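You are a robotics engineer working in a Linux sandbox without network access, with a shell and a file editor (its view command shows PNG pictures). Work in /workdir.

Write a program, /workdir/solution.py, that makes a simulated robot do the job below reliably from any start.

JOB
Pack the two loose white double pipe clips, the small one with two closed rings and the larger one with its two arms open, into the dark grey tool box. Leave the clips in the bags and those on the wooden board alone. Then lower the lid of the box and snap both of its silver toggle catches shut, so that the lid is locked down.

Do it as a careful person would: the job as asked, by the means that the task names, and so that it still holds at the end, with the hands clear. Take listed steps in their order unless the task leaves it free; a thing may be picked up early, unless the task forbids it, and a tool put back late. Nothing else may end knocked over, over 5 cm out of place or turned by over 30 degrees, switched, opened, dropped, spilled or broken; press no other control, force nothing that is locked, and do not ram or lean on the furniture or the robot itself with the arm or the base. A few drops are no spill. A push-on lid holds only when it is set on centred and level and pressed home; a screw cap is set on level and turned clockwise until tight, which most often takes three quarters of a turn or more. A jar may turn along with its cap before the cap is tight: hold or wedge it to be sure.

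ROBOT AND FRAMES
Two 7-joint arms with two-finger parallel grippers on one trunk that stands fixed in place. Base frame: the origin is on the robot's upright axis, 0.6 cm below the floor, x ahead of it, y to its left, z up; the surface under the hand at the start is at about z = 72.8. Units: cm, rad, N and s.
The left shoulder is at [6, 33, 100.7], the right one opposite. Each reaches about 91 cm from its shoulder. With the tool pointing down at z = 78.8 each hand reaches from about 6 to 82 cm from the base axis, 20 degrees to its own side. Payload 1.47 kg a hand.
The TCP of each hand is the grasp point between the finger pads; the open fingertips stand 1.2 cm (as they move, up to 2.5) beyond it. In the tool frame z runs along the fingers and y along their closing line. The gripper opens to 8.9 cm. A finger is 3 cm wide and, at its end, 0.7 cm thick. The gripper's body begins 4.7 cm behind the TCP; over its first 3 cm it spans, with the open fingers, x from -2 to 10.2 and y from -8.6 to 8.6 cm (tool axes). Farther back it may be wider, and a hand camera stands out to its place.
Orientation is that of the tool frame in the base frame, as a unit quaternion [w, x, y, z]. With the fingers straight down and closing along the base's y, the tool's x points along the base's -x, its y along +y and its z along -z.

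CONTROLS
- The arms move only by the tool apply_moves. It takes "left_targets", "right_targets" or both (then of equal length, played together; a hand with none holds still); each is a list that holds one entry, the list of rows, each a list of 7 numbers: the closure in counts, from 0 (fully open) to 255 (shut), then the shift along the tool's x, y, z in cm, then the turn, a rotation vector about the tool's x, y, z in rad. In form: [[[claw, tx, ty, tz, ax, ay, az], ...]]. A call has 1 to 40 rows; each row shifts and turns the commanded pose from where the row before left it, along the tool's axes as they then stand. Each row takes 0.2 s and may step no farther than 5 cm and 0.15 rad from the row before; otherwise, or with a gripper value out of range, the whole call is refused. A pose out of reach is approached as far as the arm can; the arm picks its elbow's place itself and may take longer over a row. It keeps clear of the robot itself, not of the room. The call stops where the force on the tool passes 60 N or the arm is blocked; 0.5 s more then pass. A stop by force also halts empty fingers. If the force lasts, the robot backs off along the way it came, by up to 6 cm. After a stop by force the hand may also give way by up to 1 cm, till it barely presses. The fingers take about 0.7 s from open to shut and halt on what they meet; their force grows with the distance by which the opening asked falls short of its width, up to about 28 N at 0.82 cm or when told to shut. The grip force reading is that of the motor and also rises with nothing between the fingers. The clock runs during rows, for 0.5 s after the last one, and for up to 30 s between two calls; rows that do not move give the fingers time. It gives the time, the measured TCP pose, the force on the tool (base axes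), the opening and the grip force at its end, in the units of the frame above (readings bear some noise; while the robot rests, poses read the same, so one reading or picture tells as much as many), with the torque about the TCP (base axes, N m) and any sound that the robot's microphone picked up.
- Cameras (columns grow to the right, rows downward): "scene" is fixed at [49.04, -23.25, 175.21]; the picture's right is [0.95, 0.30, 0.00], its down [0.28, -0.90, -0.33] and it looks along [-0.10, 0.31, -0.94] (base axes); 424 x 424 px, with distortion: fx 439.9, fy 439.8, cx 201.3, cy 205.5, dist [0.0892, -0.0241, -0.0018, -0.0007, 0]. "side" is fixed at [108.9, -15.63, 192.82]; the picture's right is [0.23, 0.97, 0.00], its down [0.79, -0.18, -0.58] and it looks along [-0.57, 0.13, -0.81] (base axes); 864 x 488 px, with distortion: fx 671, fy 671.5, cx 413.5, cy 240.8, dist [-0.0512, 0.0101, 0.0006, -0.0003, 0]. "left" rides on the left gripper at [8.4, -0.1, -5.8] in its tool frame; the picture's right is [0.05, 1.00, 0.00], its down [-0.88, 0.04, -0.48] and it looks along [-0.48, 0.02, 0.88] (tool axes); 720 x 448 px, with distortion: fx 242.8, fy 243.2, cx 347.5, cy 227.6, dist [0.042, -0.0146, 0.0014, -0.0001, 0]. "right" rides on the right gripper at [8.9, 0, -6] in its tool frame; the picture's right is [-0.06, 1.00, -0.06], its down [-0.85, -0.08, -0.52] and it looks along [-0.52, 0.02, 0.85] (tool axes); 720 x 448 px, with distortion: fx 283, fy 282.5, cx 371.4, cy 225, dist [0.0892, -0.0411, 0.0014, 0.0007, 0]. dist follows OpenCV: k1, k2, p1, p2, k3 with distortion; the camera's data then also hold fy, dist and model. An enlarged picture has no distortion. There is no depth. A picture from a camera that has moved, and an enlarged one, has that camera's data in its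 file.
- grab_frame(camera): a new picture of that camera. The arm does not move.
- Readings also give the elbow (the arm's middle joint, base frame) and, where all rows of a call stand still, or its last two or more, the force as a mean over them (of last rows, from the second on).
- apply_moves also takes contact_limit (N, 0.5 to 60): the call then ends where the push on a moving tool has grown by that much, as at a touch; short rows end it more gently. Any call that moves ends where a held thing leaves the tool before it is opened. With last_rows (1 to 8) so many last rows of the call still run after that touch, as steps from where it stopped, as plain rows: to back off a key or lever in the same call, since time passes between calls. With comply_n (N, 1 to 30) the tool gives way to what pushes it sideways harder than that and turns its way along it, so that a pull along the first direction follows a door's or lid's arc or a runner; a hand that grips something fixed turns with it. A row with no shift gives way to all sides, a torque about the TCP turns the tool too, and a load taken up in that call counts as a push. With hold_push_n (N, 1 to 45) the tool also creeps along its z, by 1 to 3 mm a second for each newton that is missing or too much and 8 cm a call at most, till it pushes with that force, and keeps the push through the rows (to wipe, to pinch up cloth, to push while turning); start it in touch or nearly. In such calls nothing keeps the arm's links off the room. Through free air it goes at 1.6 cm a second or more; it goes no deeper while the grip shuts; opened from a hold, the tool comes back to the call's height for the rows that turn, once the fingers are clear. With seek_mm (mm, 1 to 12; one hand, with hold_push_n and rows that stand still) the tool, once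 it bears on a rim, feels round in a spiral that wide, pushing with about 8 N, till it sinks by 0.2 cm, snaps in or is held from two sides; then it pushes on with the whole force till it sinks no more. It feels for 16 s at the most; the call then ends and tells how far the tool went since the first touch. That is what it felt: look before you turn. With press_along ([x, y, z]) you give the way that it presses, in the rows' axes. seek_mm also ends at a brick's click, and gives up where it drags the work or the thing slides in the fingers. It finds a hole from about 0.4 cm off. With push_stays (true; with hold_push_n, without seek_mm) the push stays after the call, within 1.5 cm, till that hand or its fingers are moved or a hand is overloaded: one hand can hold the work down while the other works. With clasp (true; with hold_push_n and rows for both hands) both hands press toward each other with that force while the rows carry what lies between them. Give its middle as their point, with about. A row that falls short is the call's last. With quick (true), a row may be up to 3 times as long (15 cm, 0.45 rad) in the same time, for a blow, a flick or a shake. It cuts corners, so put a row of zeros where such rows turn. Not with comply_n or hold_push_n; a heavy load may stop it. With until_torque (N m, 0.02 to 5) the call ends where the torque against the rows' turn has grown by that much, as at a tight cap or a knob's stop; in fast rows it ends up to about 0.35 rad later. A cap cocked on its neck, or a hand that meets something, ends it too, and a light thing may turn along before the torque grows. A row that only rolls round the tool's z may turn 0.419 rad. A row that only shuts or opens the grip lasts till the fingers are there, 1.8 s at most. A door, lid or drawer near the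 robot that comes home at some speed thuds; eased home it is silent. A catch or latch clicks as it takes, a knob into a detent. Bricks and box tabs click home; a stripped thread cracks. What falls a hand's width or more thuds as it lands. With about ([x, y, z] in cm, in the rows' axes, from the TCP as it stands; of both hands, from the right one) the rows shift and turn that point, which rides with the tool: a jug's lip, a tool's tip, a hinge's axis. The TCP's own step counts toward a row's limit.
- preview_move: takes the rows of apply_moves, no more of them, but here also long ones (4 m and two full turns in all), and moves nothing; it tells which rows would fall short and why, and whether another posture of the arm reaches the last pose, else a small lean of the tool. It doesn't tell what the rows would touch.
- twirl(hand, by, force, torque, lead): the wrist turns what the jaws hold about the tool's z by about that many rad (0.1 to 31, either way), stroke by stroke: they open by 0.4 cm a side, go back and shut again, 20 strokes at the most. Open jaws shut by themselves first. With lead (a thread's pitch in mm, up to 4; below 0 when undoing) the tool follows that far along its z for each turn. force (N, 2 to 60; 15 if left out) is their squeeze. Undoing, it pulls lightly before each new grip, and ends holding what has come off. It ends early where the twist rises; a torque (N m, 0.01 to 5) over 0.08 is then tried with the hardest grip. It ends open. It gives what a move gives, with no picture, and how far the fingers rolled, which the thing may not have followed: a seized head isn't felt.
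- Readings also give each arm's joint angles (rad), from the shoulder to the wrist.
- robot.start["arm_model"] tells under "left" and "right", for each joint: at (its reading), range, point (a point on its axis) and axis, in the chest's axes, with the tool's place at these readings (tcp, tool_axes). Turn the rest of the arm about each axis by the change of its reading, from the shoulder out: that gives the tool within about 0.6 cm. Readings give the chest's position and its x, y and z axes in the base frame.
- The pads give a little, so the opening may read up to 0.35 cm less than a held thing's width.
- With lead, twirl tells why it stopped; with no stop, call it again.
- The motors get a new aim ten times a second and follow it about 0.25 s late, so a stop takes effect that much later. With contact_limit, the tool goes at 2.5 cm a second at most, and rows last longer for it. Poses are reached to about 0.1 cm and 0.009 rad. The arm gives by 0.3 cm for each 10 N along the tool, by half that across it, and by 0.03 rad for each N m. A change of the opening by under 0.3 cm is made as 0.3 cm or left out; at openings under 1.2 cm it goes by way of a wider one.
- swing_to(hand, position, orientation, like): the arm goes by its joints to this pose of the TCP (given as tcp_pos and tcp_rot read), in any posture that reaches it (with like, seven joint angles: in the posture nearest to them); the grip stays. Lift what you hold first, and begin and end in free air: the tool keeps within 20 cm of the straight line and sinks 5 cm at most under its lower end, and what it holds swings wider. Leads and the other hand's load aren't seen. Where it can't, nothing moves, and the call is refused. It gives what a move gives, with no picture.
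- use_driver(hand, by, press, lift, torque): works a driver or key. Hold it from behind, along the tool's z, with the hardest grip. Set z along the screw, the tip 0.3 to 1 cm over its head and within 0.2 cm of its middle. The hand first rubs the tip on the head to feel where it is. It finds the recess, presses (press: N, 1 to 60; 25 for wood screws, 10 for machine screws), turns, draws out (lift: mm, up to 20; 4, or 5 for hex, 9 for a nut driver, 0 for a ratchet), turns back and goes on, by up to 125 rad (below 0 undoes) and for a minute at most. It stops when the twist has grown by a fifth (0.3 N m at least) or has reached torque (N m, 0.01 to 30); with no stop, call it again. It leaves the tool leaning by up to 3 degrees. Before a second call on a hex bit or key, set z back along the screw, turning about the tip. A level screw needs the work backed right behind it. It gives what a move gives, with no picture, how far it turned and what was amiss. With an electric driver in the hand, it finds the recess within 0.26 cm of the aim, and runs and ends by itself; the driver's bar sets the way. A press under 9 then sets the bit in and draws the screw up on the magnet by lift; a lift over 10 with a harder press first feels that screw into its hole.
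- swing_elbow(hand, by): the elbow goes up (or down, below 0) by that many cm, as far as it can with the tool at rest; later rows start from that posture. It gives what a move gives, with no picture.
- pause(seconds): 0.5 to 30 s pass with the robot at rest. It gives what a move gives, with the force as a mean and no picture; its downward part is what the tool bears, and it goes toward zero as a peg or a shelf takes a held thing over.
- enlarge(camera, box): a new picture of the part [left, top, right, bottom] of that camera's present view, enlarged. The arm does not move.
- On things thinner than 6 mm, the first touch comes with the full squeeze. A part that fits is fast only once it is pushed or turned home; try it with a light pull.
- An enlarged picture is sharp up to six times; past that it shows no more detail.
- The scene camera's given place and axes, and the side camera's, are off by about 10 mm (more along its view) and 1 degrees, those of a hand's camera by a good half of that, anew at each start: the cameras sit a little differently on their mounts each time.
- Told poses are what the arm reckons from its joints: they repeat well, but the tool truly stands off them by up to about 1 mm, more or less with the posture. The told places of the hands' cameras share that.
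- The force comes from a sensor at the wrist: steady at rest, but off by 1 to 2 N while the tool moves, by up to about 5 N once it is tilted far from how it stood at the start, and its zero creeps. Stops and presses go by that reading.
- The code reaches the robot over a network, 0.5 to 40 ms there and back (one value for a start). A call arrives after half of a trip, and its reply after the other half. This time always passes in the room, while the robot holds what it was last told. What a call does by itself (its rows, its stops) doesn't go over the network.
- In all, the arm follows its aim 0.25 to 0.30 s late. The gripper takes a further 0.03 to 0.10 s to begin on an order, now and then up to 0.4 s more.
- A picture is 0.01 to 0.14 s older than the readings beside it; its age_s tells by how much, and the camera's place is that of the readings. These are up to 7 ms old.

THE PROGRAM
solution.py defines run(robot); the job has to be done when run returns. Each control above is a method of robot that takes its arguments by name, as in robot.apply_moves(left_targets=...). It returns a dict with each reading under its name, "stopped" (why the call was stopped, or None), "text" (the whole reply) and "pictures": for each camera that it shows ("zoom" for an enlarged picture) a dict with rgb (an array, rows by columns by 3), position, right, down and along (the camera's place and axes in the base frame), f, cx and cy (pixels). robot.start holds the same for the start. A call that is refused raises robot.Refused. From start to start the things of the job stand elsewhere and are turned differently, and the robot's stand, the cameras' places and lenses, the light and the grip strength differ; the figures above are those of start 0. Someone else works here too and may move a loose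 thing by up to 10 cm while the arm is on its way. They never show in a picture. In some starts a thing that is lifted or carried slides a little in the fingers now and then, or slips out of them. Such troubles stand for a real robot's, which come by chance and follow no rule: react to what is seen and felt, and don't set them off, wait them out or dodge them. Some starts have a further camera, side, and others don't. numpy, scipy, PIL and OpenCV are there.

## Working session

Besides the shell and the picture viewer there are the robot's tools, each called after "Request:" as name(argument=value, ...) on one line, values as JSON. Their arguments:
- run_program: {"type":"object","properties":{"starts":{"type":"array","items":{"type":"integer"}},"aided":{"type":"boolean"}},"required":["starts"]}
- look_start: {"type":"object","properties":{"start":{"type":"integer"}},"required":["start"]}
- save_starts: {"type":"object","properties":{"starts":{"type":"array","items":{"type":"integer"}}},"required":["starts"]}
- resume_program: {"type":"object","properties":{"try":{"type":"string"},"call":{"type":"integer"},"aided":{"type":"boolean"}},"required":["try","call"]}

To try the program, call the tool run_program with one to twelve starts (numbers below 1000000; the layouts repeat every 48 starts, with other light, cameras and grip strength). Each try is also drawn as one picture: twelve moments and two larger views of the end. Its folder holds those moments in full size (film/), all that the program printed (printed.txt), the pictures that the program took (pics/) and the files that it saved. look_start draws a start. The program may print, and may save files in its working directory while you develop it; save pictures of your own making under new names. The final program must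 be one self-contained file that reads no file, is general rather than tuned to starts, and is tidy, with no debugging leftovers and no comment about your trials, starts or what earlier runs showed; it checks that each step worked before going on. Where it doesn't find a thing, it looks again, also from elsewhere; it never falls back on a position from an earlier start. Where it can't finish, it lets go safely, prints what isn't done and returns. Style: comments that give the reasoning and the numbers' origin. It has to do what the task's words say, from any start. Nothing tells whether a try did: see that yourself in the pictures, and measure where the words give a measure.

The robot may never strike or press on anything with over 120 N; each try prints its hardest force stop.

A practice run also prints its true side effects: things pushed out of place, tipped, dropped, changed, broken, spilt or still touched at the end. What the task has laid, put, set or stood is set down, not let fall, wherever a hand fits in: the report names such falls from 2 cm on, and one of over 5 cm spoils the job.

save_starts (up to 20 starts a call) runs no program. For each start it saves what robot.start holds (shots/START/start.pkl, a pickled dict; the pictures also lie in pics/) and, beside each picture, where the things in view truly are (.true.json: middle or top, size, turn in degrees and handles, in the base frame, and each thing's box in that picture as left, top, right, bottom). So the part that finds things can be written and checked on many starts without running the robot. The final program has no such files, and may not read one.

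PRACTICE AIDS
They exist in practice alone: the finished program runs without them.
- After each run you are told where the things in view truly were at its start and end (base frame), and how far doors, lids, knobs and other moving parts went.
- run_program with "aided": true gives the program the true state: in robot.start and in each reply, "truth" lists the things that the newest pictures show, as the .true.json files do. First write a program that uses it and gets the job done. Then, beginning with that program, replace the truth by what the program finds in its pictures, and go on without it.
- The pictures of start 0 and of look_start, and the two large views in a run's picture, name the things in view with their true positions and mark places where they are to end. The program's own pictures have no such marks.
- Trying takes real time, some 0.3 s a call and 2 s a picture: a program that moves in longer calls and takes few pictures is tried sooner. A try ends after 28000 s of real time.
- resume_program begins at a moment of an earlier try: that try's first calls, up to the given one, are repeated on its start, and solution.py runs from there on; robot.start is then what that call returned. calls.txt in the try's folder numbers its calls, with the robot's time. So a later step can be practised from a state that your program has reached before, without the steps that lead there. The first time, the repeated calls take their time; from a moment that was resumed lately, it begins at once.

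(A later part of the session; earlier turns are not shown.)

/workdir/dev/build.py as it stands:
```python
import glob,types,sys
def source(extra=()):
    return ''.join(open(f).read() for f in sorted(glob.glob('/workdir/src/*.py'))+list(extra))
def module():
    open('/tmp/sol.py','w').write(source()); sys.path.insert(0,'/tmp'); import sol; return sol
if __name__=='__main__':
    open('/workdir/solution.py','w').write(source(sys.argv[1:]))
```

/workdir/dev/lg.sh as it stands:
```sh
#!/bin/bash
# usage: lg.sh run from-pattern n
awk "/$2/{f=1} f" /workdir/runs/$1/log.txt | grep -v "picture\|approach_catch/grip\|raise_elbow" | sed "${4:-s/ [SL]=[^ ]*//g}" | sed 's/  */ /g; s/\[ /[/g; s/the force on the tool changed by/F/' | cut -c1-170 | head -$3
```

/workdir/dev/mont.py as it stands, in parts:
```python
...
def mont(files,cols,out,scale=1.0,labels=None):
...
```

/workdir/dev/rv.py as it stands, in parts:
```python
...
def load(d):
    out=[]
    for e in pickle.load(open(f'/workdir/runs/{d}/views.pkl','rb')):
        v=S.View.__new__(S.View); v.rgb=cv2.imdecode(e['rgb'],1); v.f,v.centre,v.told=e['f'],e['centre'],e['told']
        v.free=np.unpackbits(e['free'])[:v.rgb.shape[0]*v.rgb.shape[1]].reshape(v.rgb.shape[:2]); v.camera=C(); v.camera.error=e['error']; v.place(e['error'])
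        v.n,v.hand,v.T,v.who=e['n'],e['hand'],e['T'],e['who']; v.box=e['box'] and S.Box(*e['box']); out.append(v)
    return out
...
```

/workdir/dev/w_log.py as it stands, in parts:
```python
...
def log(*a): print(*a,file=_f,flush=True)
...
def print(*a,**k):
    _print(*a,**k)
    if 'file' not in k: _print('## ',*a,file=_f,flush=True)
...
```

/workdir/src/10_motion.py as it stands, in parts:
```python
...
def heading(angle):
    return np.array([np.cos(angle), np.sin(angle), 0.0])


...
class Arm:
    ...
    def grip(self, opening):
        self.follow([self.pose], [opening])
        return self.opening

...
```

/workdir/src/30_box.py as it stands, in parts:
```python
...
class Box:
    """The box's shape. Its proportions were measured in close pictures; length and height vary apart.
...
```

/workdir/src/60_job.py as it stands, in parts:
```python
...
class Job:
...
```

Request:
run_program(starts=[4802,4805,4810,4828], aided=true)

```text
start 4802: the program ran to its end; ended at 80 s after 55 calls; force stops 0; side effects: none; picture: runs/020_start4802/film.png
truly, at the start (base frame, cm): small double pipe clip middle [50.6, -27.2, 73.8], turned 142.0 degrees; tool box top [55.8, 15.4, 73.5], turned -82.0 degrees; large double pipe clip middle [47.8, -37.4, 73.8], turned 68.0 degrees; tool box lid middle [73.1, 17.7, 95.2], turned to 105.0 degrees (shut 0.0, open 105.0); left tool box catch middle [41.1, 24.7, 82.9], turned to 80.0 degrees (shut 0.0, open 80.0); right tool box catch middle [44.0, 2.5, 82.9], turned to 80.0 degrees (shut 0.0, open 80.0)
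truly, at the end (base frame, cm): small double pipe clip middle [50.6, -27.2, 73.8], turned 142.0 degrees; tool box top [55.8, 15.4, 73.5], turned -82.0 degrees; large double pipe clip middle [47.8, -37.4, 73.8], turned 68.0 degrees; tool box lid middle [73.1, 17.7, 95.2], turned to 105.0 degrees (shut 0.0, open 105.0); left tool box catch middle [41.1, 24.7, 82.9], turned to 80.0 degrees (shut 0.0, open 80.0); right tool box catch middle [44.0, 2.5, 82.9], turned to 80.0 degrees (shut 0.0, open 80.0); front right small clip lid middle [74.5, 45.3, 77.3], turned to -0.0 degrees (shut 0.0, open 150.0); small clip jaw middle [74.1, 44.6, 76.7], turned to -5.0 degrees (shut -5.0, open 20.0); back right small clip lid middle [76.5, 48.4, 77.3], turned to -0.0 degrees (shut 0.0, open 150.0); narrow waste pipe middle [75.4, 31.3, 74.8], turned -75.0 degrees; small clip jaw middle [77.0, 49.1, 76.7], turned to -5.0 degrees (shut -5.0, open 20.0); front left small clip lid middle [63.2, 52.6, 77.3], turned to -0.0 degrees (shut 0.0, open 150.0); long plastic pipe middle [70.9, 52.1, 76.5], turned -33.0 degrees; front right large clip lid middle [79.2, 52.5, 77.9], turned to -0.0 degrees (shut 0.0, open 150.0); small push-fit stop end collet middle [86.4, 36.4, 76.1], slid to -0.0 (shut 0.0, open 0.1); back left small clip lid middle [65.2, 55.7, 77.3], turned to -0.0 degrees (shut 0.0, open 150.0)
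truly, parts that move: tool box lid turns from 0 (shut) to 105 (open) degrees: 105 at the start, 105 to 105 on the way, 105 at the end; left tool box catch turns from 0 (shut) to 80 (open) degrees: 80 at the start, 80 to 80 on the way, 80 at the end; right tool box catch turns from 0 (shut) to 80 (open) degrees: 80 at the start, 80 to 80 on the way, 80 at the end; small push-fit elbow collet slides from 0 (shut) to 1 (open) mm: -0 at the start, -0 to -0 on the way, -0 at the end; large push-fit elbow collet slides from 0 (shut) to 1 (open) mm: -0 at the start, -0 to -0 on the way, -0 at the end; large push-fit coupler collet slides from 0 (shut) to 1 (open) mm: -0 at the start, -0 to -0 on the way, -0 at the end; large push-fit coupler collar turns from 0 (shut) to 90 (open) degrees: -0 at the start, -0 to -0 on the way, -0 at the end; small push-fit elbow collar turns from 0 (shut) to 90 (open) degrees: -0 at the start, -0 to 90 on the way, 90 at the end

start 4805: the program ran to its end; ended at 87 s after 56 calls; force stops 0; side effects: none; picture: runs/020_start4805/film.png
truly, at the start (base frame, cm): small double pipe clip middle [60.2, -30.2, 71.8], turned -173.0 degrees; tool box top [51.9, 18.4, 71.6], turned -93.0 degrees; large double pipe clip middle [51.6, -30.3, 71.9], turned 106.0 degrees; tool box lid middle [68.0, 17.7, 92.1], turned to 105.0 degrees (shut 0.0, open 105.0); left tool box catch middle [40.1, 29.0, 80.9], turned to 80.0 degrees (shut 0.0, open 80.0); right tool box catch middle [39.2, 8.9, 80.9], turned to 80.0 degrees (shut 0.0, open 80.0)
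truly, at the end (base frame, cm): small double pipe clip middle [60.2, -30.2, 71.8], turned -173.0 degrees; tool box top [51.9, 18.4, 71.6], turned -93.0 degrees; large double pipe clip middle [51.6, -30.3, 71.9], turned 106.0 degrees; tool box lid middle [68.0, 17.7, 92.1], turned to 105.0 degrees (shut 0.0, open 105.0); left tool box catch middle [40.1, 29.0, 80.9], turned to 80.0 degrees (shut 0.0, open 80.0); right tool box catch middle [39.2, 8.9, 80.9], turned to 80.0 degrees (shut 0.0, open 80.0); tool box middle [51.9, 18.4, 77.3], turned -93.0 degrees; large loose clip right lid middle [48.6, -28.2, 71.9], turned to 70.0 degrees (shut 0.0, open 150.0)
truly, parts that move: tool box lid turns from 0 (shut) to 105 (open) degrees: 105 at the start, 105 to 105 on the way, 105 at the end; left tool box catch turns from 0 (shut) to 80 (open) degrees: 80 at the start, 80 to 80 on the way, 80 at the end; right tool box catch turns from 0 (shut) to 80 (open) degrees: 80 at the start, 80 to 80 on the way, 80 at the end; small loose clip right lid turns from 0 (shut) to 150 (open) degrees: -0 at the start, -0 to -0 on the way, -0 at the end; small loose clip left lid turns from 0 (shut) to 150 (open) degrees: -0 at the start, -0 to -0 on the way, -0 at the end; large loose clip left lid turns from 0 (shut) to 150 (open) degrees: 97 at the start, 97 to 97 on the way, 97 at the end; large clip jaw turns from -5 (shut) to 20 (open) degrees: -5 at the start, -5 to -5 on the way, -5 at the end; large loose clip right lid turns from 0 (shut) to 150 (open) degrees: 70 at the start, 70 to 70 on the way, 70 at the end

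start 4810: the program ran to its end; ended at 91 s after 56 calls; force stops 0; side effects: none; picture: runs/020_start4810/film.png
truly, at the start (base frame, cm): small double pipe clip middle [47.7, -27.6, 80.1], turned -129.0 degrees; tool box top [52.4, 8.9, 79.8], turned -92.0 degrees; large double pipe clip middle [35.0, -41.5, 80.1], turned 99.0 degrees; tool box lid middle [71.6, 8.4, 103.8], turned to 105.0 degrees (shut 0.0, open 105.0); left tool box catch middle [38.0, 21.6, 90.3], turned to 80.0 degrees (shut 0.0, open 80.0); right tool box catch middle [37.3, -2.9, 90.3], turned to 80.0 degrees (shut 0.0, open 80.0)
truly, at the end (base frame, cm): small double pipe clip middle [47.7, -27.6, 80.1], turned -129.0 degrees; tool box top [52.4, 8.9, 79.8], turned -92.0 degrees; large double pipe clip middle [35.0, -41.5, 80.1], turned 99.0 degrees; tool box lid middle [71.6, 8.4, 103.8], turned to 105.0 degrees (shut 0.0, open 105.0); left tool box catch middle [38.0, 21.6, 90.3], turned to 80.0 degrees (shut 0.0, open 80.0); right tool box catch middle [37.3, -2.9, 90.3], turned to 80.0 degrees (shut 0.0, open 80.0); large push-fit coupler collet middle [34.0, -63.4, 81.3], slid to -0.0 (shut 0.0, open 0.1); large push-fit coupler collar middle [35.7, -63.5, 81.3], turned to -0.0 degrees (shut 0.0, open 90.0); large push-fit coupler middle [37.8, -63.5, 81.3], turned -2.0 degrees; large push-fit coupler collar middle [39.9, -63.6, 81.3], turned to -0.0 degrees (shut 0.0, open 90.0); large push-fit coupler collet middle [41.6, -63.6, 81.3], slid to -0.0 (shut 0.0, open 0.1); push-fit reducer wide collet middle [39.1, -69.6, 81.6], slid to -0.0 (shut 0.0, open 0.1); push-fit reducer wide collar middle [40.4, -68.5, 81.4], turned to -0.0 degrees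 (shut 0.0, open 90.0); push-fit reducer middle [42.1, -66.9, 81.1], turned -137.0 degrees; swept waste bend middle [41.4, -50.2, 81.8], turned -106.0 degrees; push-fit reducer narrow collar middle [43.6, -65.5, 80.9], turned to -0.0 degrees (shut 0.0, open 90.0)
truly, parts that move: tool box lid turns from 0 (shut) to 105 (open) degrees: 105 at the start, 105 to 105 on the way, 105 at the end; left tool box catch turns from 0 (shut) to 80 (open) degrees: 80 at the start, 80 to 80 on the way, 80 at the end; right tool box catch turns from 0 (shut) to 80 (open) degrees: 80 at the start, 80 to 80 on the way, 80 at the end; small loose clip left lid turns from 0 (shut) to 150 (open) degrees: -0 at the start, -0 to -0 on the way, -0 at the end; small loose clip right lid turns from 0 (shut) to 150 (open) degrees: -0 at the start, -0 to -0 on the way, -0 at the end; small clip jaw turns from -5 (shut) to 20 (open) degrees: -5 at the start, -5 to -5 on the way, -5 at the end; large push-fit elbow collet slides from 0 (shut) to 1 (open) mm: -0 at the start, -0 to -0 on the way, -0 at the end; large push-fit elbow collar turns from 0 (shut) to 90 (open) degrees: 0 at the start, 0 to 0 on the way, 0 at the end

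start 4828: the program ran to its end; ended at 82 s after 54 calls; force stops 0; side effects: none; picture: runs/020_start4828/film.png
truly, at the start (base frame, cm): small double pipe clip middle [39.3, -36.3, 82.0], turned -89.0 degrees; tool box top [52.8, 13.5, 81.7], turned -88.0 degrees; large double pipe clip middle [40.7, -23.6, 82.0], turned 95.0 degrees; tool box lid middle [72.4, 14.0, 106.1], turned to 105.0 degrees (shut 0.0, open 105.0); left tool box catch middle [37.4, 25.6, 92.3], turned to 80.0 degrees (shut 0.0, open 80.0); right tool box catch middle [38.1, 0.5, 92.3], turned to 80.0 degrees (shut 0.0, open 80.0)
truly, at the end (base frame, cm): small double pipe clip middle [39.3, -36.3, 82.0], turned -89.0 degrees; tool box top [52.8, 13.5, 81.7], turned -88.0 degrees; large double pipe clip middle [40.7, -23.6, 82.0], turned 95.0 degrees; tool box lid middle [72.4, 14.0, 106.1], turned to 105.0 degrees (shut 0.0, open 105.0); left tool box catch middle [37.4, 25.6, 92.3], turned to 80.0 degrees (shut 0.0, open 80.0); right tool box catch middle [38.1, 0.5, 92.3], turned to 80.0 degrees (shut 0.0, open 80.0); large loose clip right lid middle [37.8, -20.6, 82.0], turned to 70.0 degrees (shut 0.0, open 150.0); large clip jaw middle [39.6, -23.0, 82.0], turned to -5.0 degrees (shut -5.0, open 20.0); large clip jaw middle [39.7, -24.3, 82.0], turned to -5.0 degrees (shut -5.0, open 20.0); large loose clip left lid middle [38.5, -27.5, 82.0], turned to 97.0 degrees (shut 0.0, open 150.0); small clip jaw middle [40.2, -33.4, 82.0], turned to -5.0 degrees (shut -5.0, open 20.0); small loose clip left lid middle [40.9, -34.3, 82.0], turned to -0.0 degrees (shut 0.0, open 150.0); tool box middle [52.8, 13.5, 88.2], turned -88.0 degrees; small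 loose clip right lid middle [41.0, -38.3, 82.0], turned to -0.0 degrees (shut 0.0, open 150.0); small clip jaw middle [40.3, -39.2, 82.0], turned to -5.0 degrees (shut -5.0, open 20.0); waste pipe adaptor middle [52.0, -37.2, 83.7], turned -107.0 degrees
truly, parts that move: tool box lid turns from 0 (shut) to 105 (open) degrees: 105 at the start, 105 to 105 on the way, 105 at the end; left tool box catch turns from 0 (shut) to 80 (open) degrees: 80 at the start, 80 to 80 on the way, 80 at the end; right tool box catch turns from 0 (shut) to 80 (open) degrees: 80 at the start, 80 to 80 on the way, 80 at the end; large push-fit elbow collet slides from 0 (shut) to 1 (open) mm: -0 at the start, -0 to -0 on the way, -0 at the end; small push-fit elbow collet slides from 0 (shut) to 1 (open) mm: -0 at the start, -0 to -0 on the way, -0 at the end; small loose clip left lid turns from 0 (shut) to 150 (open) degrees: -0 at the start, -0 to -0 on the way, -0 at the end; small loose clip right lid turns from 0 (shut) to 150 (open) degrees: -0 at the start, -0 to -0 on the way, -0 at the end; small clip jaw turns from -5 (shut) to 20 (open) degrees: -5 at the start, -5 to -5 on the way, -5 at the end
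```

```bash
cd /workdir && python3 dev/build.py dev/w_log.py; for r in runs/020*; do grep "HINT\|match_clips" $r/log.txt | awk '/HINT/{printf "\n%s", $0} /match/{for(i=1;i<=NF;i++) if($i=="like") printf " | %s %s/%s", $3,$(i+1),$(i+3)}'; done | sed 's/  */ /g'; grep -c STOP runs/020*/log.txt; python3 - <<'E'
import sys; sys.path.insert(0,'dev')
from rv import *
ims=[]
for s in (4802,4805,4810,4828):
    V=load(f'020_start{s}')
    ims+=[cv2.resize(v.rgb[...,::-1],(200,125),interpolation=cv2.INTER_AREA) for v in V[-7:]]
mont(ims,7,'/tmp/a.png')
E
```

```text
HINT small [82.03 0.93 72.48] 0.69 0.32 | small 0.35/0.84 | large 0.54/0.65
HINT large [51.16 5.73 72.48] 0.69 0.67 | small 0.41/0.95 | large 0.54/0.69
HINT large [43.56 32.47 72.48] 0.67 0.76 | small 0.41/0.65 | large 0.51/0.98
HINT small [89.08 -8.52 72.48] 0.67 0.32 | small 0.45/0.98 | large 0.49/0.99
HINT large [48.36 25.39 72.48] 0.66 0.63 | small 0.50/0.66 | large 0.53/0.71
HINT small [ 53.58 -48.88 72.48] 0.65 0.56 | small 0.60/0.82 | large 0.57/0.79
HINT large [74.77 35.34 72.48] 0.64 0.64 | small 0.44/0.76 | large 0.53/0.68
HINT small [ 86.22 -12.81 71.01] 0.66 0.36 | small 0.51/0.97 | large 0.56/0.97
HINT large [ 54.11 -58.33 71.01] 0.64 0.68 | small 0.61/0.75 | large 0.59/0.84
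HINT small [85.23 66.58 71.01] 0.64 0.71 | small 0.62/0.79 | large 0.64/0.80
HINT large [93.24 13.34 71.01] 0.63 0.70 | small 0.59/0.75 | large 0.62/0.75
HINT large [47.18 30.93 71.01] 0.63 0.64 | small 0.45/0.74 | large 0.49/0.78
HINT large [ 60.58 -49.86 71.01] 0.62 0.81 | small 0.58/0.71 | large 0.57/0.79
HINT small [36.08 7.35 71.01] 0.62 0.08 | small 0.51/0.76 | large 0.52/0.97
HINT small [ 77.51 -12.2 79.64] 0.71 0.45 | small 0.70/0.51 | large 0.49/0.77
HINT large [46.78 24.35 79.64] 0.69 0.59 | small 0.41/0.70 | large 0.47/0.97
HINT large [45.91 -1.01 79.64] 0.68 0.61 | small 0.49/0.57 | large 0.54/0.65
HINT small [72.37 15.97 79.64] 0.66 0.05 | small 0.45/0.99 | large 0.39/0.98
HINT large [37.18 27.88 79.64] 0.65 0.64 | small 0.55/0.58 | large 0.57/0.66
HINT large [102.11 -44.75 79.64] 0.65 0.99 | small 0.53/0.74 | large 0.48/0.70
HINT large [ 37.92 -64.65 79.64] 0.64 0.71 | small 0.54/0.66 | large 0.59/0.85
HINT small [80.09 -5.21 81.55] 0.67 0.34 | small 0.40/0.99 | large 0.48/0.99
HINT small [ 69.59 -10.7 81.55] 0.65 0.31 | small 0.43/0.71 | large 0.51/0.99
HINT large [70.64 20.06 81.55] 0.64 0.62 | small 0.38/0.70 | large 0.44/0.97
HINT large [31.03 21.34 81.55] 0.63 0.70 | small 0.57/0.73 | large 0.58/0.69
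HINT large [39.37 34.61 81.55] 0.63 0.75 | small 0.46/0.69 | large 0.58/0.70
HINT large [ 43.75 -56.85 81.55] 0.62 0.72 | small 0.55/0.80 | large 0.62/0.78
HINT large [37.79 -4.89 81.55] 0.62 0.63 | small 0.47/0.99 | large 0.52/0.72runs/020_start4802/log.txt:0
runs/020_start4805/log.txt:0
runs/020_start4810/log.txt:0
runs/020_start4828/log.txt:0
```

View /tmp/a.png

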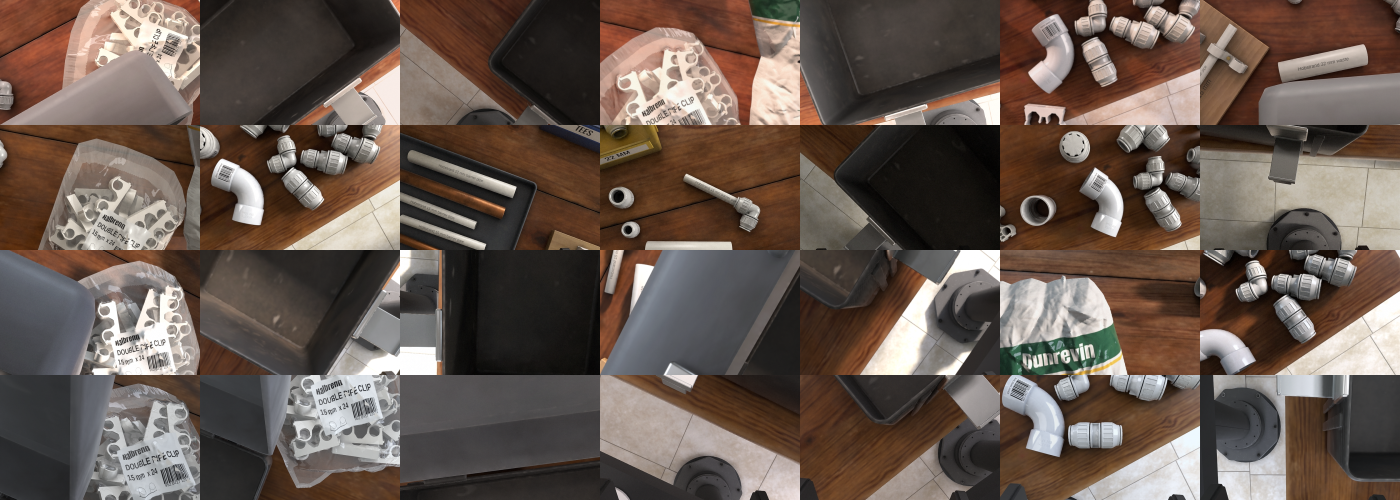

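```bash
cd /workdir && python3 - <<'E'
import re
z=[];F=[]
for l in open('runs/020_start4802/log.txt'):
    m=re.search(r' [LR] \d+ \[([^]]*)\] F \[([^]]*)\]',l)
    if m: z.append(float(m[1].split()[2])); F.append(max(abs(float(x)) for x in m[2].split()))
print(min(z),max(F))
E
cat > dev/p_fault.py <<'E'

# fault injection, chosen by the left hand's start pose
def _faults(robot):
    import zlib
    rng=np.random.default_rng(zlib.crc32(robot.start['pictures']['left']['rgb'].tobytes()[:5000]))
    todo={'slip':rng.choice(['small','large']),'when':rng.choice(['lift','carry','carry','above']),'clip':rng.choice(['small','large']),'box':rng.choice(['carry','lid'])}
    log('FAULTS',todo)
    ctb=Job.carry_to_box
    def drop(arm):
        arm.grip(arm.grasp.opening); arm.grip(0); log('FAULT dropped')
    def carry(j,arm):
        if todo['slip']==arm.grasp.kind:
            todo['slip']=None
            if todo['when']=='lift': drop(arm)
            elif todo['when']=='above':
                r=ctb(j,arm); drop(arm); return r
            else:
                mv=arm.move
                def move(path,**k):
                    del arm.move; n=max(1,int(len(path)*rng.uniform(.2,.6))); mv(path[:n],**k); drop(arm); mv(path[n:],**k)
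                arm.move=move
        elif todo['box']=='carry':
            todo['box']=None; j.box=Box(j.box.values+[rng.uniform(-3,3),rng.choice([-6,6]),.1,0,0,0],j.box.table); log('FAULT box')
        return ctb(j,arm)
    Job.carry_to_box=carry
    fc=Job.find_clip
    def find(j,kind):
        c,v=fc(j,kind)
        if todo['clip']==kind: todo['clip']=None; c.middle=c.middle+heading(rng.uniform(0,6.3))*rng.uniform(2,9); log('FAULT clip')
        return c,v
    Job.find_clip=find
    al=Job.lid_plans
    def plans(j):
        if todo['box']=='lid':
            todo['box']=None; j.box=Box(j.box.values+[-3,0,0,0,0,0],j.box.table); log('FAULT box')
        return al(j)
    Job.lid_plans=plans
_run0=_run
def _run(robot): _faults(robot); _run0(robot)
E
python3 dev/build.py dev/w_log.py dev/p_fault.py
```

```text
91.03 0.6
```

Request:
run_program(starts=[4802,4801,4810,4828,4831,4833], aided=true)

```text
start 4802: the program ran to its end; ended at 353 s after 220 calls; force stops 0; side effects: none; picture: runs/021_start4802/film.png
truly, at the start (base frame, cm): small double pipe clip middle [50.6, -27.2, 73.8], turned 142.0 degrees; tool box top [55.8, 15.4, 73.5], turned -82.0 degrees; large double pipe clip middle [47.8, -37.4, 73.8], turned 68.0 degrees; tool box lid middle [73.1, 17.7, 95.2], turned to 105.0 degrees (shut 0.0, open 105.0); left tool box catch middle [41.1, 24.7, 82.9], turned to 80.0 degrees (shut 0.0, open 80.0); right tool box catch middle [44.0, 2.5, 82.9], turned to 80.0 degrees (shut 0.0, open 80.0)
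truly, at the end (base frame, cm): small double pipe clip middle [57.8, 6.1, 74.2], turned 70.0 degrees; tool box top [55.9, 15.5, 73.5], turned -81.0 degrees; large double pipe clip middle [55.7, 15.6, 74.2], turned -81.0 degrees; tool box lid middle [55.4, 15.5, 89.7], turned to -0.0 degrees (shut 0.0, open 105.0); left tool box catch middle [43.1, 24.8, 85.7], turned to 0.0 degrees (shut 0.0, open 80.0); right tool box catch middle [46.6, 2.7, 85.7], turned to 0.0 degrees (shut 0.0, open 80.0)
truly, parts that move: tool box lid turns from 0 (shut) to 105 (open) degrees: 105 at the start, -0 to 105 on the way, -0 at the end; left tool box catch turns from 0 (shut) to 80 (open) degrees: 80 at the start, 0 to 80 on the way, 0 at the end; right tool box catch turns from 0 (shut) to 80 (open) degrees: 80 at the start, -0 to 80 on the way, 0 at the end; small loose clip right lid turns from 0 (shut) to 150 (open) degrees: -0 at the start, -0 to -0 on the way, -0 at the end; large loose clip right lid turns from 0 (shut) to 150 (open) degrees: 70 at the start, 66 to 70 on the way, 66 at the end; small loose clip left lid turns from 0 (shut) to 150 (open) degrees: -0 at the start, -0 to -0 on the way, -0 at the end; large clip jaw turns from -5 (shut) to 20 (open) degrees: -5 at the start, -5 to -5 on the way, -5 at the end; large clip jaw turns from -5 (shut) to 20 (open) degrees: -5 at the start, -5 to -5 on the way, -5 at the end
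Setback: the small clip is no longer where it was.
Setback: the clip did not come down where it should.
The large clip has slipped from the fingers.
Both clips are in the box, the lid is down and both catches have clicked shut.

start 4801: the program ran to its end; ended at 277 s after 171 calls; force stops 0; side effects: none; picture: runs/021_start4801/film.png
truly, at the start (base frame, cm): small double pipe clip middle [58.1, -25.4, 80.4], turned -50.0 degrees; tool box top [55.1, 15.7, 80.0], turned -88.0 degrees; large double pipe clip middle [53.2, -12.4, 80.4], turned -107.0 degrees; tool box lid middle [74.6, 16.4, 103.6], turned to 105.0 degrees (shut 0.0, open 105.0); left tool box catch middle [39.6, 28.0, 89.7], turned to 80.0 degrees (shut 0.0, open 80.0); right tool box catch middle [40.5, 2.5, 89.7], turned to 80.0 degrees (shut 0.0, open 80.0)
truly, at the end (base frame, cm): small double pipe clip middle [53.0, 4.5, 80.8], turned 124.0 degrees; tool box top [54.9, 15.6, 80.0], turned -87.0 degrees; large double pipe clip middle [53.2, -12.4, 80.4], turned -107.0 degrees; tool box lid middle [54.4, 15.6, 96.8], turned to -0.0 degrees (shut 0.0, open 105.0); left tool box catch middle [41.5, 27.7, 92.7], turned to 0.0 degrees (shut 0.0, open 80.0); right tool box catch middle [42.8, 2.2, 92.7], turned to 0.0 degrees (shut 0.0, open 80.0)
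truly, parts that move: tool box lid turns from 0 (shut) to 105 (open) degrees: 105 at the start, -0 to 105 on the way, -0 at the end; left tool box catch turns from 0 (shut) to 80 (open) degrees: 80 at the start, 0 to 80 on the way, 0 at the end; right tool box catch turns from 0 (shut) to 80 (open) degrees: 80 at the start, 0 to 80 on the way, 0 at the end; small clip jaw turns from -5 (shut) to 20 (open) degrees: -5 at the start, -5 to -5 on the way, -5 at the end; small loose clip left lid turns from 0 (shut) to 150 (open) degrees: -0 at the start, -0 to -0 on the way, -0 at the end; small loose clip right lid turns from 0 (shut) to 150 (open) degrees: -0 at the start, -0 to -0 on the way, -0 at the end; small clip jaw turns from -5 (shut) to 20 (open) degrees: -5 at the start, -5 to -5 on the way, -5 at the end; large loose clip right lid turns from 0 (shut) to 150 (open) degrees: 70 at the start, 70 to 70 on the way, 70 at the end
Setback: the clip did not come down where it should.
The small clip has slipped from the fingers.
Setback: the box may have been moved.
Both clips are in the box, the lid is down and both catches have clicked shut.

start 4810: the program ran to its end; ended at 307 s after 236 calls; force stops 0; side effects: clip22 was dropped, not set down; large double pipe clip was let fall 15 cm into its place; picture: runs/021_start4810/film.png
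truly, at the start (base frame, cm): small double pipe clip middle [47.7, -27.6, 80.1], turned -129.0 degrees; tool box top [52.4, 8.9, 79.8], turned -92.0 degrees; large double pipe clip middle [35.0, -41.5, 80.1], turned 99.0 degrees; tool box lid middle [71.6, 8.4, 103.8], turned to 105.0 degrees (shut 0.0, open 105.0); left tool box catch middle [38.0, 21.6, 90.3], turned to 80.0 degrees (shut 0.0, open 80.0); right tool box catch middle [37.3, -2.9, 90.3], turned to 80.0 degrees (shut 0.0, open 80.0)
truly, at the end (base frame, cm): small double pipe clip middle [49.8, -1.7, 80.5], turned 119.0 degrees; tool box top [52.4, 8.9, 79.8], turned -92.0 degrees; large double pipe clip middle [41.0, -21.3, 83.0], turned 24.0 degrees; tool box lid middle [71.6, 8.4, 103.8], turned to 105.0 degrees (shut 0.0, open 105.0); left tool box catch middle [38.0, 21.6, 90.3], turned to 80.0 degrees (shut 0.0, open 80.0); right tool box catch middle [37.3, -2.9, 90.3], turned to 80.0 degrees (shut 0.0, open 80.0)
truly, parts that move: tool box lid turns from 0 (shut) to 105 (open) degrees: 105 at the start, 105 to 105 on the way, 105 at the end; left tool box catch turns from 0 (shut) to 80 (open) degrees: 80 at the start, 80 to 80 on the way, 80 at the end; right tool box catch turns from 0 (shut) to 80 (open) degrees: 80 at the start, 80 to 80 on the way, 80 at the end; small clip jaw turns from -5 (shut) to 20 (open) degrees: -5 at the start, -5 to -5 on the way, -5 at the end; small loose clip right lid turns from 0 (shut) to 150 (open) degrees: -0 at the start, -0 to -0 on the way, -0 at the end; small loose clip left lid turns from 0 (shut) to 150 (open) degrees: -0 at the start, -0 to -0 on the way, -0 at the end; large loose clip right lid turns from 0 (shut) to 150 (open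) degrees: 70 at the start, 69.6 to 70 on the way, 69.6 at the end; large clip jaw turns from -5 (shut) to 20 (open) degrees: -5 at the start, -5 to -5 on the way, -5 at the end
Setback: the small clip is no longer where it was.
Setback: the clip did not come down where it should.
The large clip has slipped from the fingers.
Setback: the large clip is no longer where it was.
Setback: the large clip is no longer where it was.
Setback: the large clip is no longer where it was.
Setback: the large clip is no longer where it was.
Setback: the large clip is no longer where it was.
Setback: the large clip is no longer where it was.
Not done: pack the large clip; lower the lid; snap the first catch shut; snap the second catch shut; take the hands away.

start 4828: the program ran to its end; ended at 348 s after 207 calls; force stops 0; side effects: clip22 was dropped, not set down; large double pipe clip was let fall 21 cm into its place; picture: runs/021_start4828/film.png
truly, at the start (base frame, cm): small double pipe clip middle [39.3, -36.3, 82.0], turned -89.0 degrees; tool box top [52.8, 13.5, 81.7], turned -88.0 degrees; large double pipe clip middle [40.7, -23.6, 82.0], turned 95.0 degrees; tool box lid middle [72.4, 14.0, 106.1], turned to 105.0 degrees (shut 0.0, open 105.0); left tool box catch middle [37.4, 25.6, 92.3], turned to 80.0 degrees (shut 0.0, open 80.0); right tool box catch middle [38.1, 0.5, 92.3], turned to 80.0 degrees (shut 0.0, open 80.0)
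truly, at the end (base frame, cm): small double pipe clip middle [52.6, 3.7, 82.4], turned 132.0 degrees; tool box top [53.0, 13.5, 81.7], turned -88.0 degrees; large double pipe clip middle [48.1, -1.6, 82.5], turned -118.0 degrees; tool box lid middle [52.4, 13.5, 100.0], turned to -0.0 degrees (shut 0.0, open 105.0); left tool box catch middle [40.0, 25.6, 95.4], turned to 0.0 degrees (shut 0.0, open 80.0); right tool box catch middle [40.8, 0.5, 95.4], turned to 0.0 degrees (shut 0.0, open 80.0)
truly, parts that move: tool box lid turns from 0 (shut) to 105 (open) degrees: 105 at the start, -0 to 105 on the way, -0 at the end; left tool box catch turns from 0 (shut) to 80 (open) degrees: 80 at the start, -0 to 80 on the way, 0 at the end; right tool box catch turns from 0 (shut) to 80 (open) degrees: 80 at the start, -0 to 80 on the way, 0 at the end; small clip jaw turns from -5 (shut) to 20 (open) degrees: -5 at the start, -5 to -5 on the way, -5 at the end; small loose clip right lid turns from 0 (shut) to 150 (open) degrees: -0 at the start, -0 to -0 on the way, -0 at the end; small loose clip left lid turns from 0 (shut) to 150 (open) degrees: -0 at the start, -0 to -0 on the way, -0 at the end; small clip jaw turns from -5 (shut) to 20 (open) degrees: -5 at the start, -5 to -5 on the way, -5 at the end; large loose clip left lid turns from 0 (shut) to 150 (open) degrees: 97 at the start, 96.6 to 97 on the way, 96.6 at the end
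Setback: the large clip is no longer where it was.
Setback: the clip did not come down where it should.
The large clip has slipped from the fingers.
Setback: a catch did not click.
Both clips are in the box, the lid is down and both catches have clicked shut.

start 4831: the program ran to its end; ended at 389 s after 322 calls; force stops 0; side effects: clip15 was dropped, not set down; small double pipe clip was let fall 13 cm into its place; picture: runs/021_start4831/film.png
truly, at the start (base frame, cm): small double pipe clip middle [49.1, -39.6, 70.9], turned -164.0 degrees; tool box top [60.9, 2.4, 70.6], turned -95.0 degrees; large double pipe clip middle [56.2, -34.2, 71.0], turned 153.0 degrees; tool box lid middle [76.5, 1.0, 90.3], turned to 105.0 degrees (shut 0.0, open 105.0); left tool box catch middle [49.8, 13.4, 79.4], turned to 80.0 degrees (shut 0.0, open 80.0); right tool box catch middle [48.0, -6.4, 79.4], turned to 80.0 degrees (shut 0.0, open 80.0)
truly, at the end (base frame, cm): small double pipe clip middle [56.3, -37.7, 71.7], turned -116.0 degrees; tool box top [60.9, 2.4, 70.6], turned -95.0 degrees; large double pipe clip middle [56.2, -34.0, 71.0], turned 153.0 degrees; tool box lid middle [76.5, 1.0, 90.3], turned to 105.0 degrees (shut 0.0, open 105.0); left tool box catch middle [49.8, 13.4, 79.4], turned to 80.0 degrees (shut 0.0, open 80.0); right tool box catch middle [48.0, -6.4, 79.4], turned to 80.0 degrees (shut 0.0, open 80.0)
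truly, parts that move: tool box lid turns from 0 (shut) to 105 (open) degrees: 105 at the start, 105 to 105 on the way, 105 at the end; left tool box catch turns from 0 (shut) to 80 (open) degrees: 80 at the start, 80 to 80 on the way, 80 at the end; right tool box catch turns from 0 (shut) to 80 (open) degrees: 80 at the start, 80 to 80 on the way, 80 at the end; small clip jaw turns from -5 (shut) to 20 (open) degrees: -5 at the start, -5 to -5 on the way, -5 at the end; small loose clip right lid turns from 0 (shut) to 150 (open) degrees: -0 at the start, -0 to -0 on the way, -0 at the end; small loose clip left lid turns from 0 (shut) to 150 (open) degrees: -0 at the start, -0 to -0 on the way, -0 at the end; small clip jaw turns from -5 (shut) to 20 (open) degrees: -5 at the start, -5 to -5 on the way, -5 at the end; large loose clip right lid turns from 0 (shut) to 150 (open) degrees: 70 at the start, 70 to 70 on the way, 70 at the end
Setback: the clip did not come down where it should.
The small clip has slipped from the fingers.
Setback: the small clip was not found.
Setback: the small clip was not found.
Setback: the small clip was not found.
Setback: the small clip was not found.
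Setback: the small clip was not found.
Setback: the small clip was not found.
Not done: pack the small clip; pack the large clip; lower the lid; snap the first catch shut; snap the second catch shut; take the hands away.

start 4833: the program ran to its end; ended at 354 s after 224 calls; force stops 0; side effects: none; picture: runs/021_start4833/film.png
truly, at the start (base frame, cm): small double pipe clip middle [56.4, -14.3, 72.6], turned -113.0 degrees; tool box top [55.5, 13.9, 72.3], turned -84.0 degrees; large double pipe clip middle [49.6, -18.9, 72.6], turned 115.0 degrees; tool box lid middle [72.6, 15.7, 94.0], turned to 105.0 degrees (shut 0.0, open 105.0); left tool box catch middle [41.3, 23.2, 82.0], turned to 80.0 degrees (shut 0.0, open 80.0); right tool box catch middle [43.6, 1.7, 82.0], turned to 80.0 degrees (shut 0.0, open 80.0)
truly, at the end (base frame, cm): small double pipe clip middle [55.4, 7.8, 73.0], turned 64.0 degrees; tool box top [54.5, 17.0, 72.3], turned -86.0 degrees; large double pipe clip middle [54.4, 19.4, 73.0], turned -86.0 degrees; tool box lid middle [54.0, 17.0, 89.0], turned to -0.0 degrees (shut 0.0, open 105.0); left tool box catch middle [42.9, 27.2, 84.8], turned to 0.0 degrees (shut 0.0, open 80.0); right tool box catch middle [44.3, 5.5, 84.8], turned to 0.0 degrees (shut 0.0, open 80.0)
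truly, parts that move: tool box lid turns from 0 (shut) to 105 (open) degrees: 105 at the start, -0 to 105 on the way, -0 at the end; left tool box catch turns from 0 (shut) to 80 (open) degrees: 80 at the start, 0 to 80 on the way, 0 at the end; right tool box catch turns from 0 (shut) to 80 (open) degrees: 80 at the start, 0 to 80 on the way, 0 at the end; large clip jaw turns from -5 (shut) to 20 (open) degrees: -5 at the start, -5 to -5 on the way, -5 at the end; large clip jaw turns from -5 (shut) to 20 (open) degrees: -5 at the start, -5 to -5 on the way, -5 at the end; large loose clip right lid turns from 0 (shut) to 150 (open) degrees: 70 at the start, 70 to 70 on the way, 70 at the end; large loose clip left lid turns from 0 (shut) to 150 (open) degrees: 97 at the start, 97 to 97 on the way, 97 at the end; small loose clip right lid turns from 0 (shut) to 150 (open) degrees: -0 at the start, -0 to -0 on the way, -0 at the end
Setback: the small clip is no longer where it was.
Setback: the clip did not come down where it should.
The small clip has slipped from the fingers.
Setback: the box may have been moved.
Both clips are in the box, the lid is down and both catches have clicked shut.
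```

```bash
cd /workdir && for s in 4801 4810 4831; do echo == $s; grep "match_clips\|FAULT\|##\|^END" runs/021_start$s/log.txt | sed 's/  */ /g; s/np.str_//g' | cut -c1-130 | head -16; done; python3 - <<'E'
import sys; sys.path.insert(0,'dev')
from rv import *
ims=[];lab=[]
for s,a,b in ((4801,2,6),(4810,6,10),(4831,2,6)):
    V=[v for v in load(f'021_start{s}') if ('find_clip' in v.who and (s==4831 or 'wide_views' not in v.who)) or 'pick' in v.who]
    for v in V[a:b]: ims.append(cv2.resize(v.rgb[...,::-1],(352,220),interpolation=cv2.INTER_AREA)); lab.append(f'{s} {v.n}')
mont(ims,4,'/tmp/a.png',labels=lab)
E
```

```text
== 4801
FAULTS {'slip': ('small'), 'when': ('lift'), 'clip': ('large'), 'box': ('lid')}
 > match_clips small flat [ 58.4 -25.28 79.01] yaw -50 len 6.7 like 0.91 con 0.87 (0.6s)
 > match_clips small flat [ 58.26 -25.15 79.01] yaw -50 len 6.7 like 0.87 con 0.86 (0.2s)
FAULT dropped
## Setback: the clip did not come down where it should.
## The small clip has slipped from the fingers.
 > match_clips small flat [ 58.66 -21.15 79.67] yaw -55 len 6.7 like 0.88 con 0.86 (0.6s)
 > match_clips small flat [ 58.78 -21.19 79.67] yaw -55 len 6.7 like 0.86 con 0.86 (0.2s)
 > match_clips small flat [52.69 4.37 80.09] yaw 125 len 6.7 like 0.85 con 0.61 (0.4s)
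 > match_clips large flat [ 53.36 -12.41 79.67] yaw -105 len 7.1 like 0.92 con 0.84 (1.0s)
FAULT clip
FAULT box
## Setback: the box may have been moved.
## Both clips are in the box, the lid is down and both catches have clicked shut.
END {'S': ((53.0, 4.5, 80.8), 124.0, 0), 'B': ((54.9, 15.6), -87.0, 0), 'L': ((53.2, -12.4, 80.4), -107.0, 0), 'lid': -0.0, 'cl': 
== 4810
FAULTS {'slip': ('large'), 'when': ('carry'), 'clip': ('small'), 'box': ('lid')}
 > match_clips small flat [ 47.95 -27.96 79.12] yaw -130 len 6.7 like 0.89 con 0.86 (0.6s)
FAULT clip
 > match_clips small flat [ 47.68 -27.93 79.12] yaw -130 len 6.7 like 0.66 con 0.83 (0.2s)
## Setback: the small clip is no longer where it was.
 > match_clips small flat [ 47.99 -27.98 79.12] yaw -130 len 6.7 like 0.88 con 0.86 (0.6s)
 > match_clips small flat [ 48.02 -27.75 79.12] yaw -130 len 6.7 like 0.83 con 0.84 (0.2s)
 > match_clips small flat [49.59 -1.95 79.79] yaw 120 len 6.7 like 0.90 con 0.68 (0.4s)
 > match_clips large flat [ 34.95 -41.54 79.37] yaw 100 len 7.1 like 0.87 con 0.76 (1.1s)
 > match_clips large flat [ 34.9 -41.62 79.37] yaw 100 len 7.1 like 0.79 con 0.60 (0.4s)
FAULT dropped
## Setback: the clip did not come down where it should.
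## The large clip has slipped from the fingers.
 > match_clips large upright [50.24 -1.57 79.79] yaw -60 len 6.5 like 0.69 con 0.59 (1.5s)
 > match_clips large upright [ 40.35 -20.4 79.37] yaw 25 len 6.8 like 0.62 con 0.79 (1.5s)
 > match_clips large upright [ 18.44 -22.1 79.37] yaw 145 len 5.9 like 0.64 con 0.65 (1.5s)
== 4831
FAULTS {'slip': ('small'), 'when': ('lift'), 'clip': ('large'), 'box': ('lid')}
 > match_clips small flat [ 49.25 -40.01 69.57] yaw -165 len 5.8 like 0.90 con 0.84 (0.6s)
 > match_clips small flat [ 49.44 -39.72 69.57] yaw -165 len 5.8 like 0.83 con 0.83 (0.2s)
FAULT dropped
## Setback: the clip did not come down where it should.
## The small clip has slipped from the fingers.
 > match_clips small flat [ 56.33 -37.79 70.28] yaw -120 len 6.0 like 0.65 con 0.85 (0.6s)
 > match_clips small flat [ 48.97 -59.57 70.28] yaw 10 len 7.0 like 0.62 con 0.77 (0.5s)
 > match_clips small upright [72.3 25.89 70.28] yaw -10 len 7.2 like 0.45 con 0.86 (0.9s)
 > match_clips small upright [87.44 62.37 70.28] yaw 85 len 5.5 like 0.85 con 0.72 (1.0s)
## Setback: the small clip was not found.
 > match_clips small upright [ 94.83 -32.59 70.28] yaw -155 len 5.5 like 0.64 con 0.74 (0.9s)
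 > match_clips small flat [ 56.34 -37.78 70.28] yaw -115 len 6.0 like 0.67 con 0.85 (0.5s)
 > match_clips small flat [ 48.99 -59.64 70.28] yaw 10 len 7.0 like 0.61 con 0.77 (0.5s)
 > match_clips small upright [71.96 26.43 70.28] yaw -10 len 6.3 like 0.40 con 0.87 (1.0s)
 > match_clips small upright [87.46 62.43 70.28] yaw 85 len 6.0 like 0.87 con 0.72 (1.0s)
```

View /tmp/a.png

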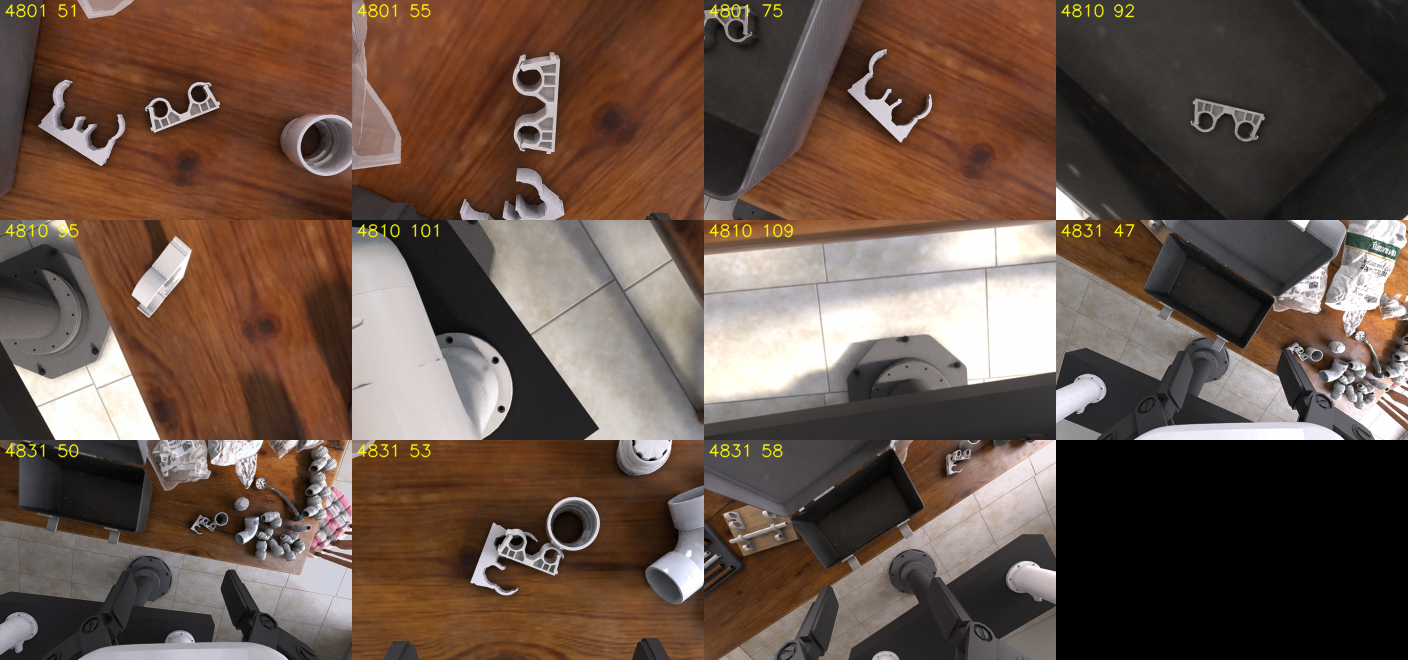

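```bash
cd /workdir && dev/lg.sh 021_start4833 'FAULT box' 14 | cut -c1-140; echo; dev/lg.sh 021_start4828 '> approach_catch' 200 | grep  "> approach_catch\| snap [LR]\|bear\|##" | head -30 | cut -c1-130
```

```text
FAULT box
122 t190 approach_lid/park/aim L 3 [35.01 40.69 117.49] F [0.2 -0.1 -0.4] op 8.87 
124 t195 lower_lid/approach_lid R 22 [72.06 -8.8 99.32] F [-0.8 0. -0.3] op 8.87 
 > refit_box [55.65 13.84 6.12 38.54 12.82 104.8 ] z71.95 sup 0.82 (0.1s)
128 t196 box_has_stayed/inspect_box/aim L 3 [37.13 31.44 117.1 ] F [0.4 -0.4 -0.2] op 8.87 
130 t201 box_has_stayed/inspect_box/aim R 23 [37.28 -9.56 115.55] F [-0.3 0.4 0.3] op 8.87 
 > refit_box [55.63 13.85 6.32 38.53 12.87 104.36] z71.95 sup 0.84 (0.1s)
## Setback: the box may have been moved.
134 t202 lower_lid/inspect_box/aim L 1 [40.02 31.48 117.07] F [0.5 -0.2 -0.3] op 8.87 
136 t203 lower_lid/inspect_box/aim R 1 [40.08 -9.5 115.7 ] F [-0.2 0.2 0.6] op 8.87 
 > refit_box [55.62 13.86 6.32 38.53 12.87 104.45] z71.95 sup 0.83 (0.1s)
140 t206 approach_lid/park/aim R 9 [33.64 -39.56 119.61] F [-0.1 0.4 0.2] op 8.87 
143 t212 lower_lid/approach_lid L 19 [69.58 40.28 99.27] F [-0.1 -0.4 -0.2] op 8.87 
 > refit_box [55.53 13.95 6.54 38.53 12.88 106.46] z71.95 sup 0.63 (0.1s)

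 > approach_catch z [0. 0.64 -0.76] holder [0.28 0.13 0.5 ] z [0. 0. -1.] (0.8s)
141 t230 snap/bear_down L 5 [59.07 1.15 103.99] F [1.2 2.3 38.3] op 0.0 
142 t234 snap R 27 [33.41 0.43 92.89] F [-0.2 0.3 -0.3] op 0.0 STOP:F B=53.0,13.5,-88.0,0 cr=63.4
## Setback: a catch did not click.
 > approach_catch z [0. 0.64 -0.76] holder [0.28 0.13 0.5 ] z [0. 0. -1.] (0.8s)
171 t276 snap/bear_down L 5 [59.1 1.17 104.02] F [1.3 1.9 38.5] op 0.0 
172 t284 snap R 26 [37.54 0.45 98.03] F [-12.6 -2. -0.5] op 0.0 HEARD:click cr=-0.0
 > approach_catch z [-0.23 0.64 -0.73] holder [-0.28 0.11 0.51] z [0.07 0.44 -0.89] (3.9s)
197 t324 snap/bear_down L 5 [57.09 26.49 103.91] F [-6.1 -0.4 33.7] op 0.0 
198 t332 snap R 27 [36.69 25.56 97.96] F [-7. -2.5 -1.4] op 0.0 HEARD:click cl=-0.0
## Both clips are in the box, the lid is down and both catches have clicked shut.
```

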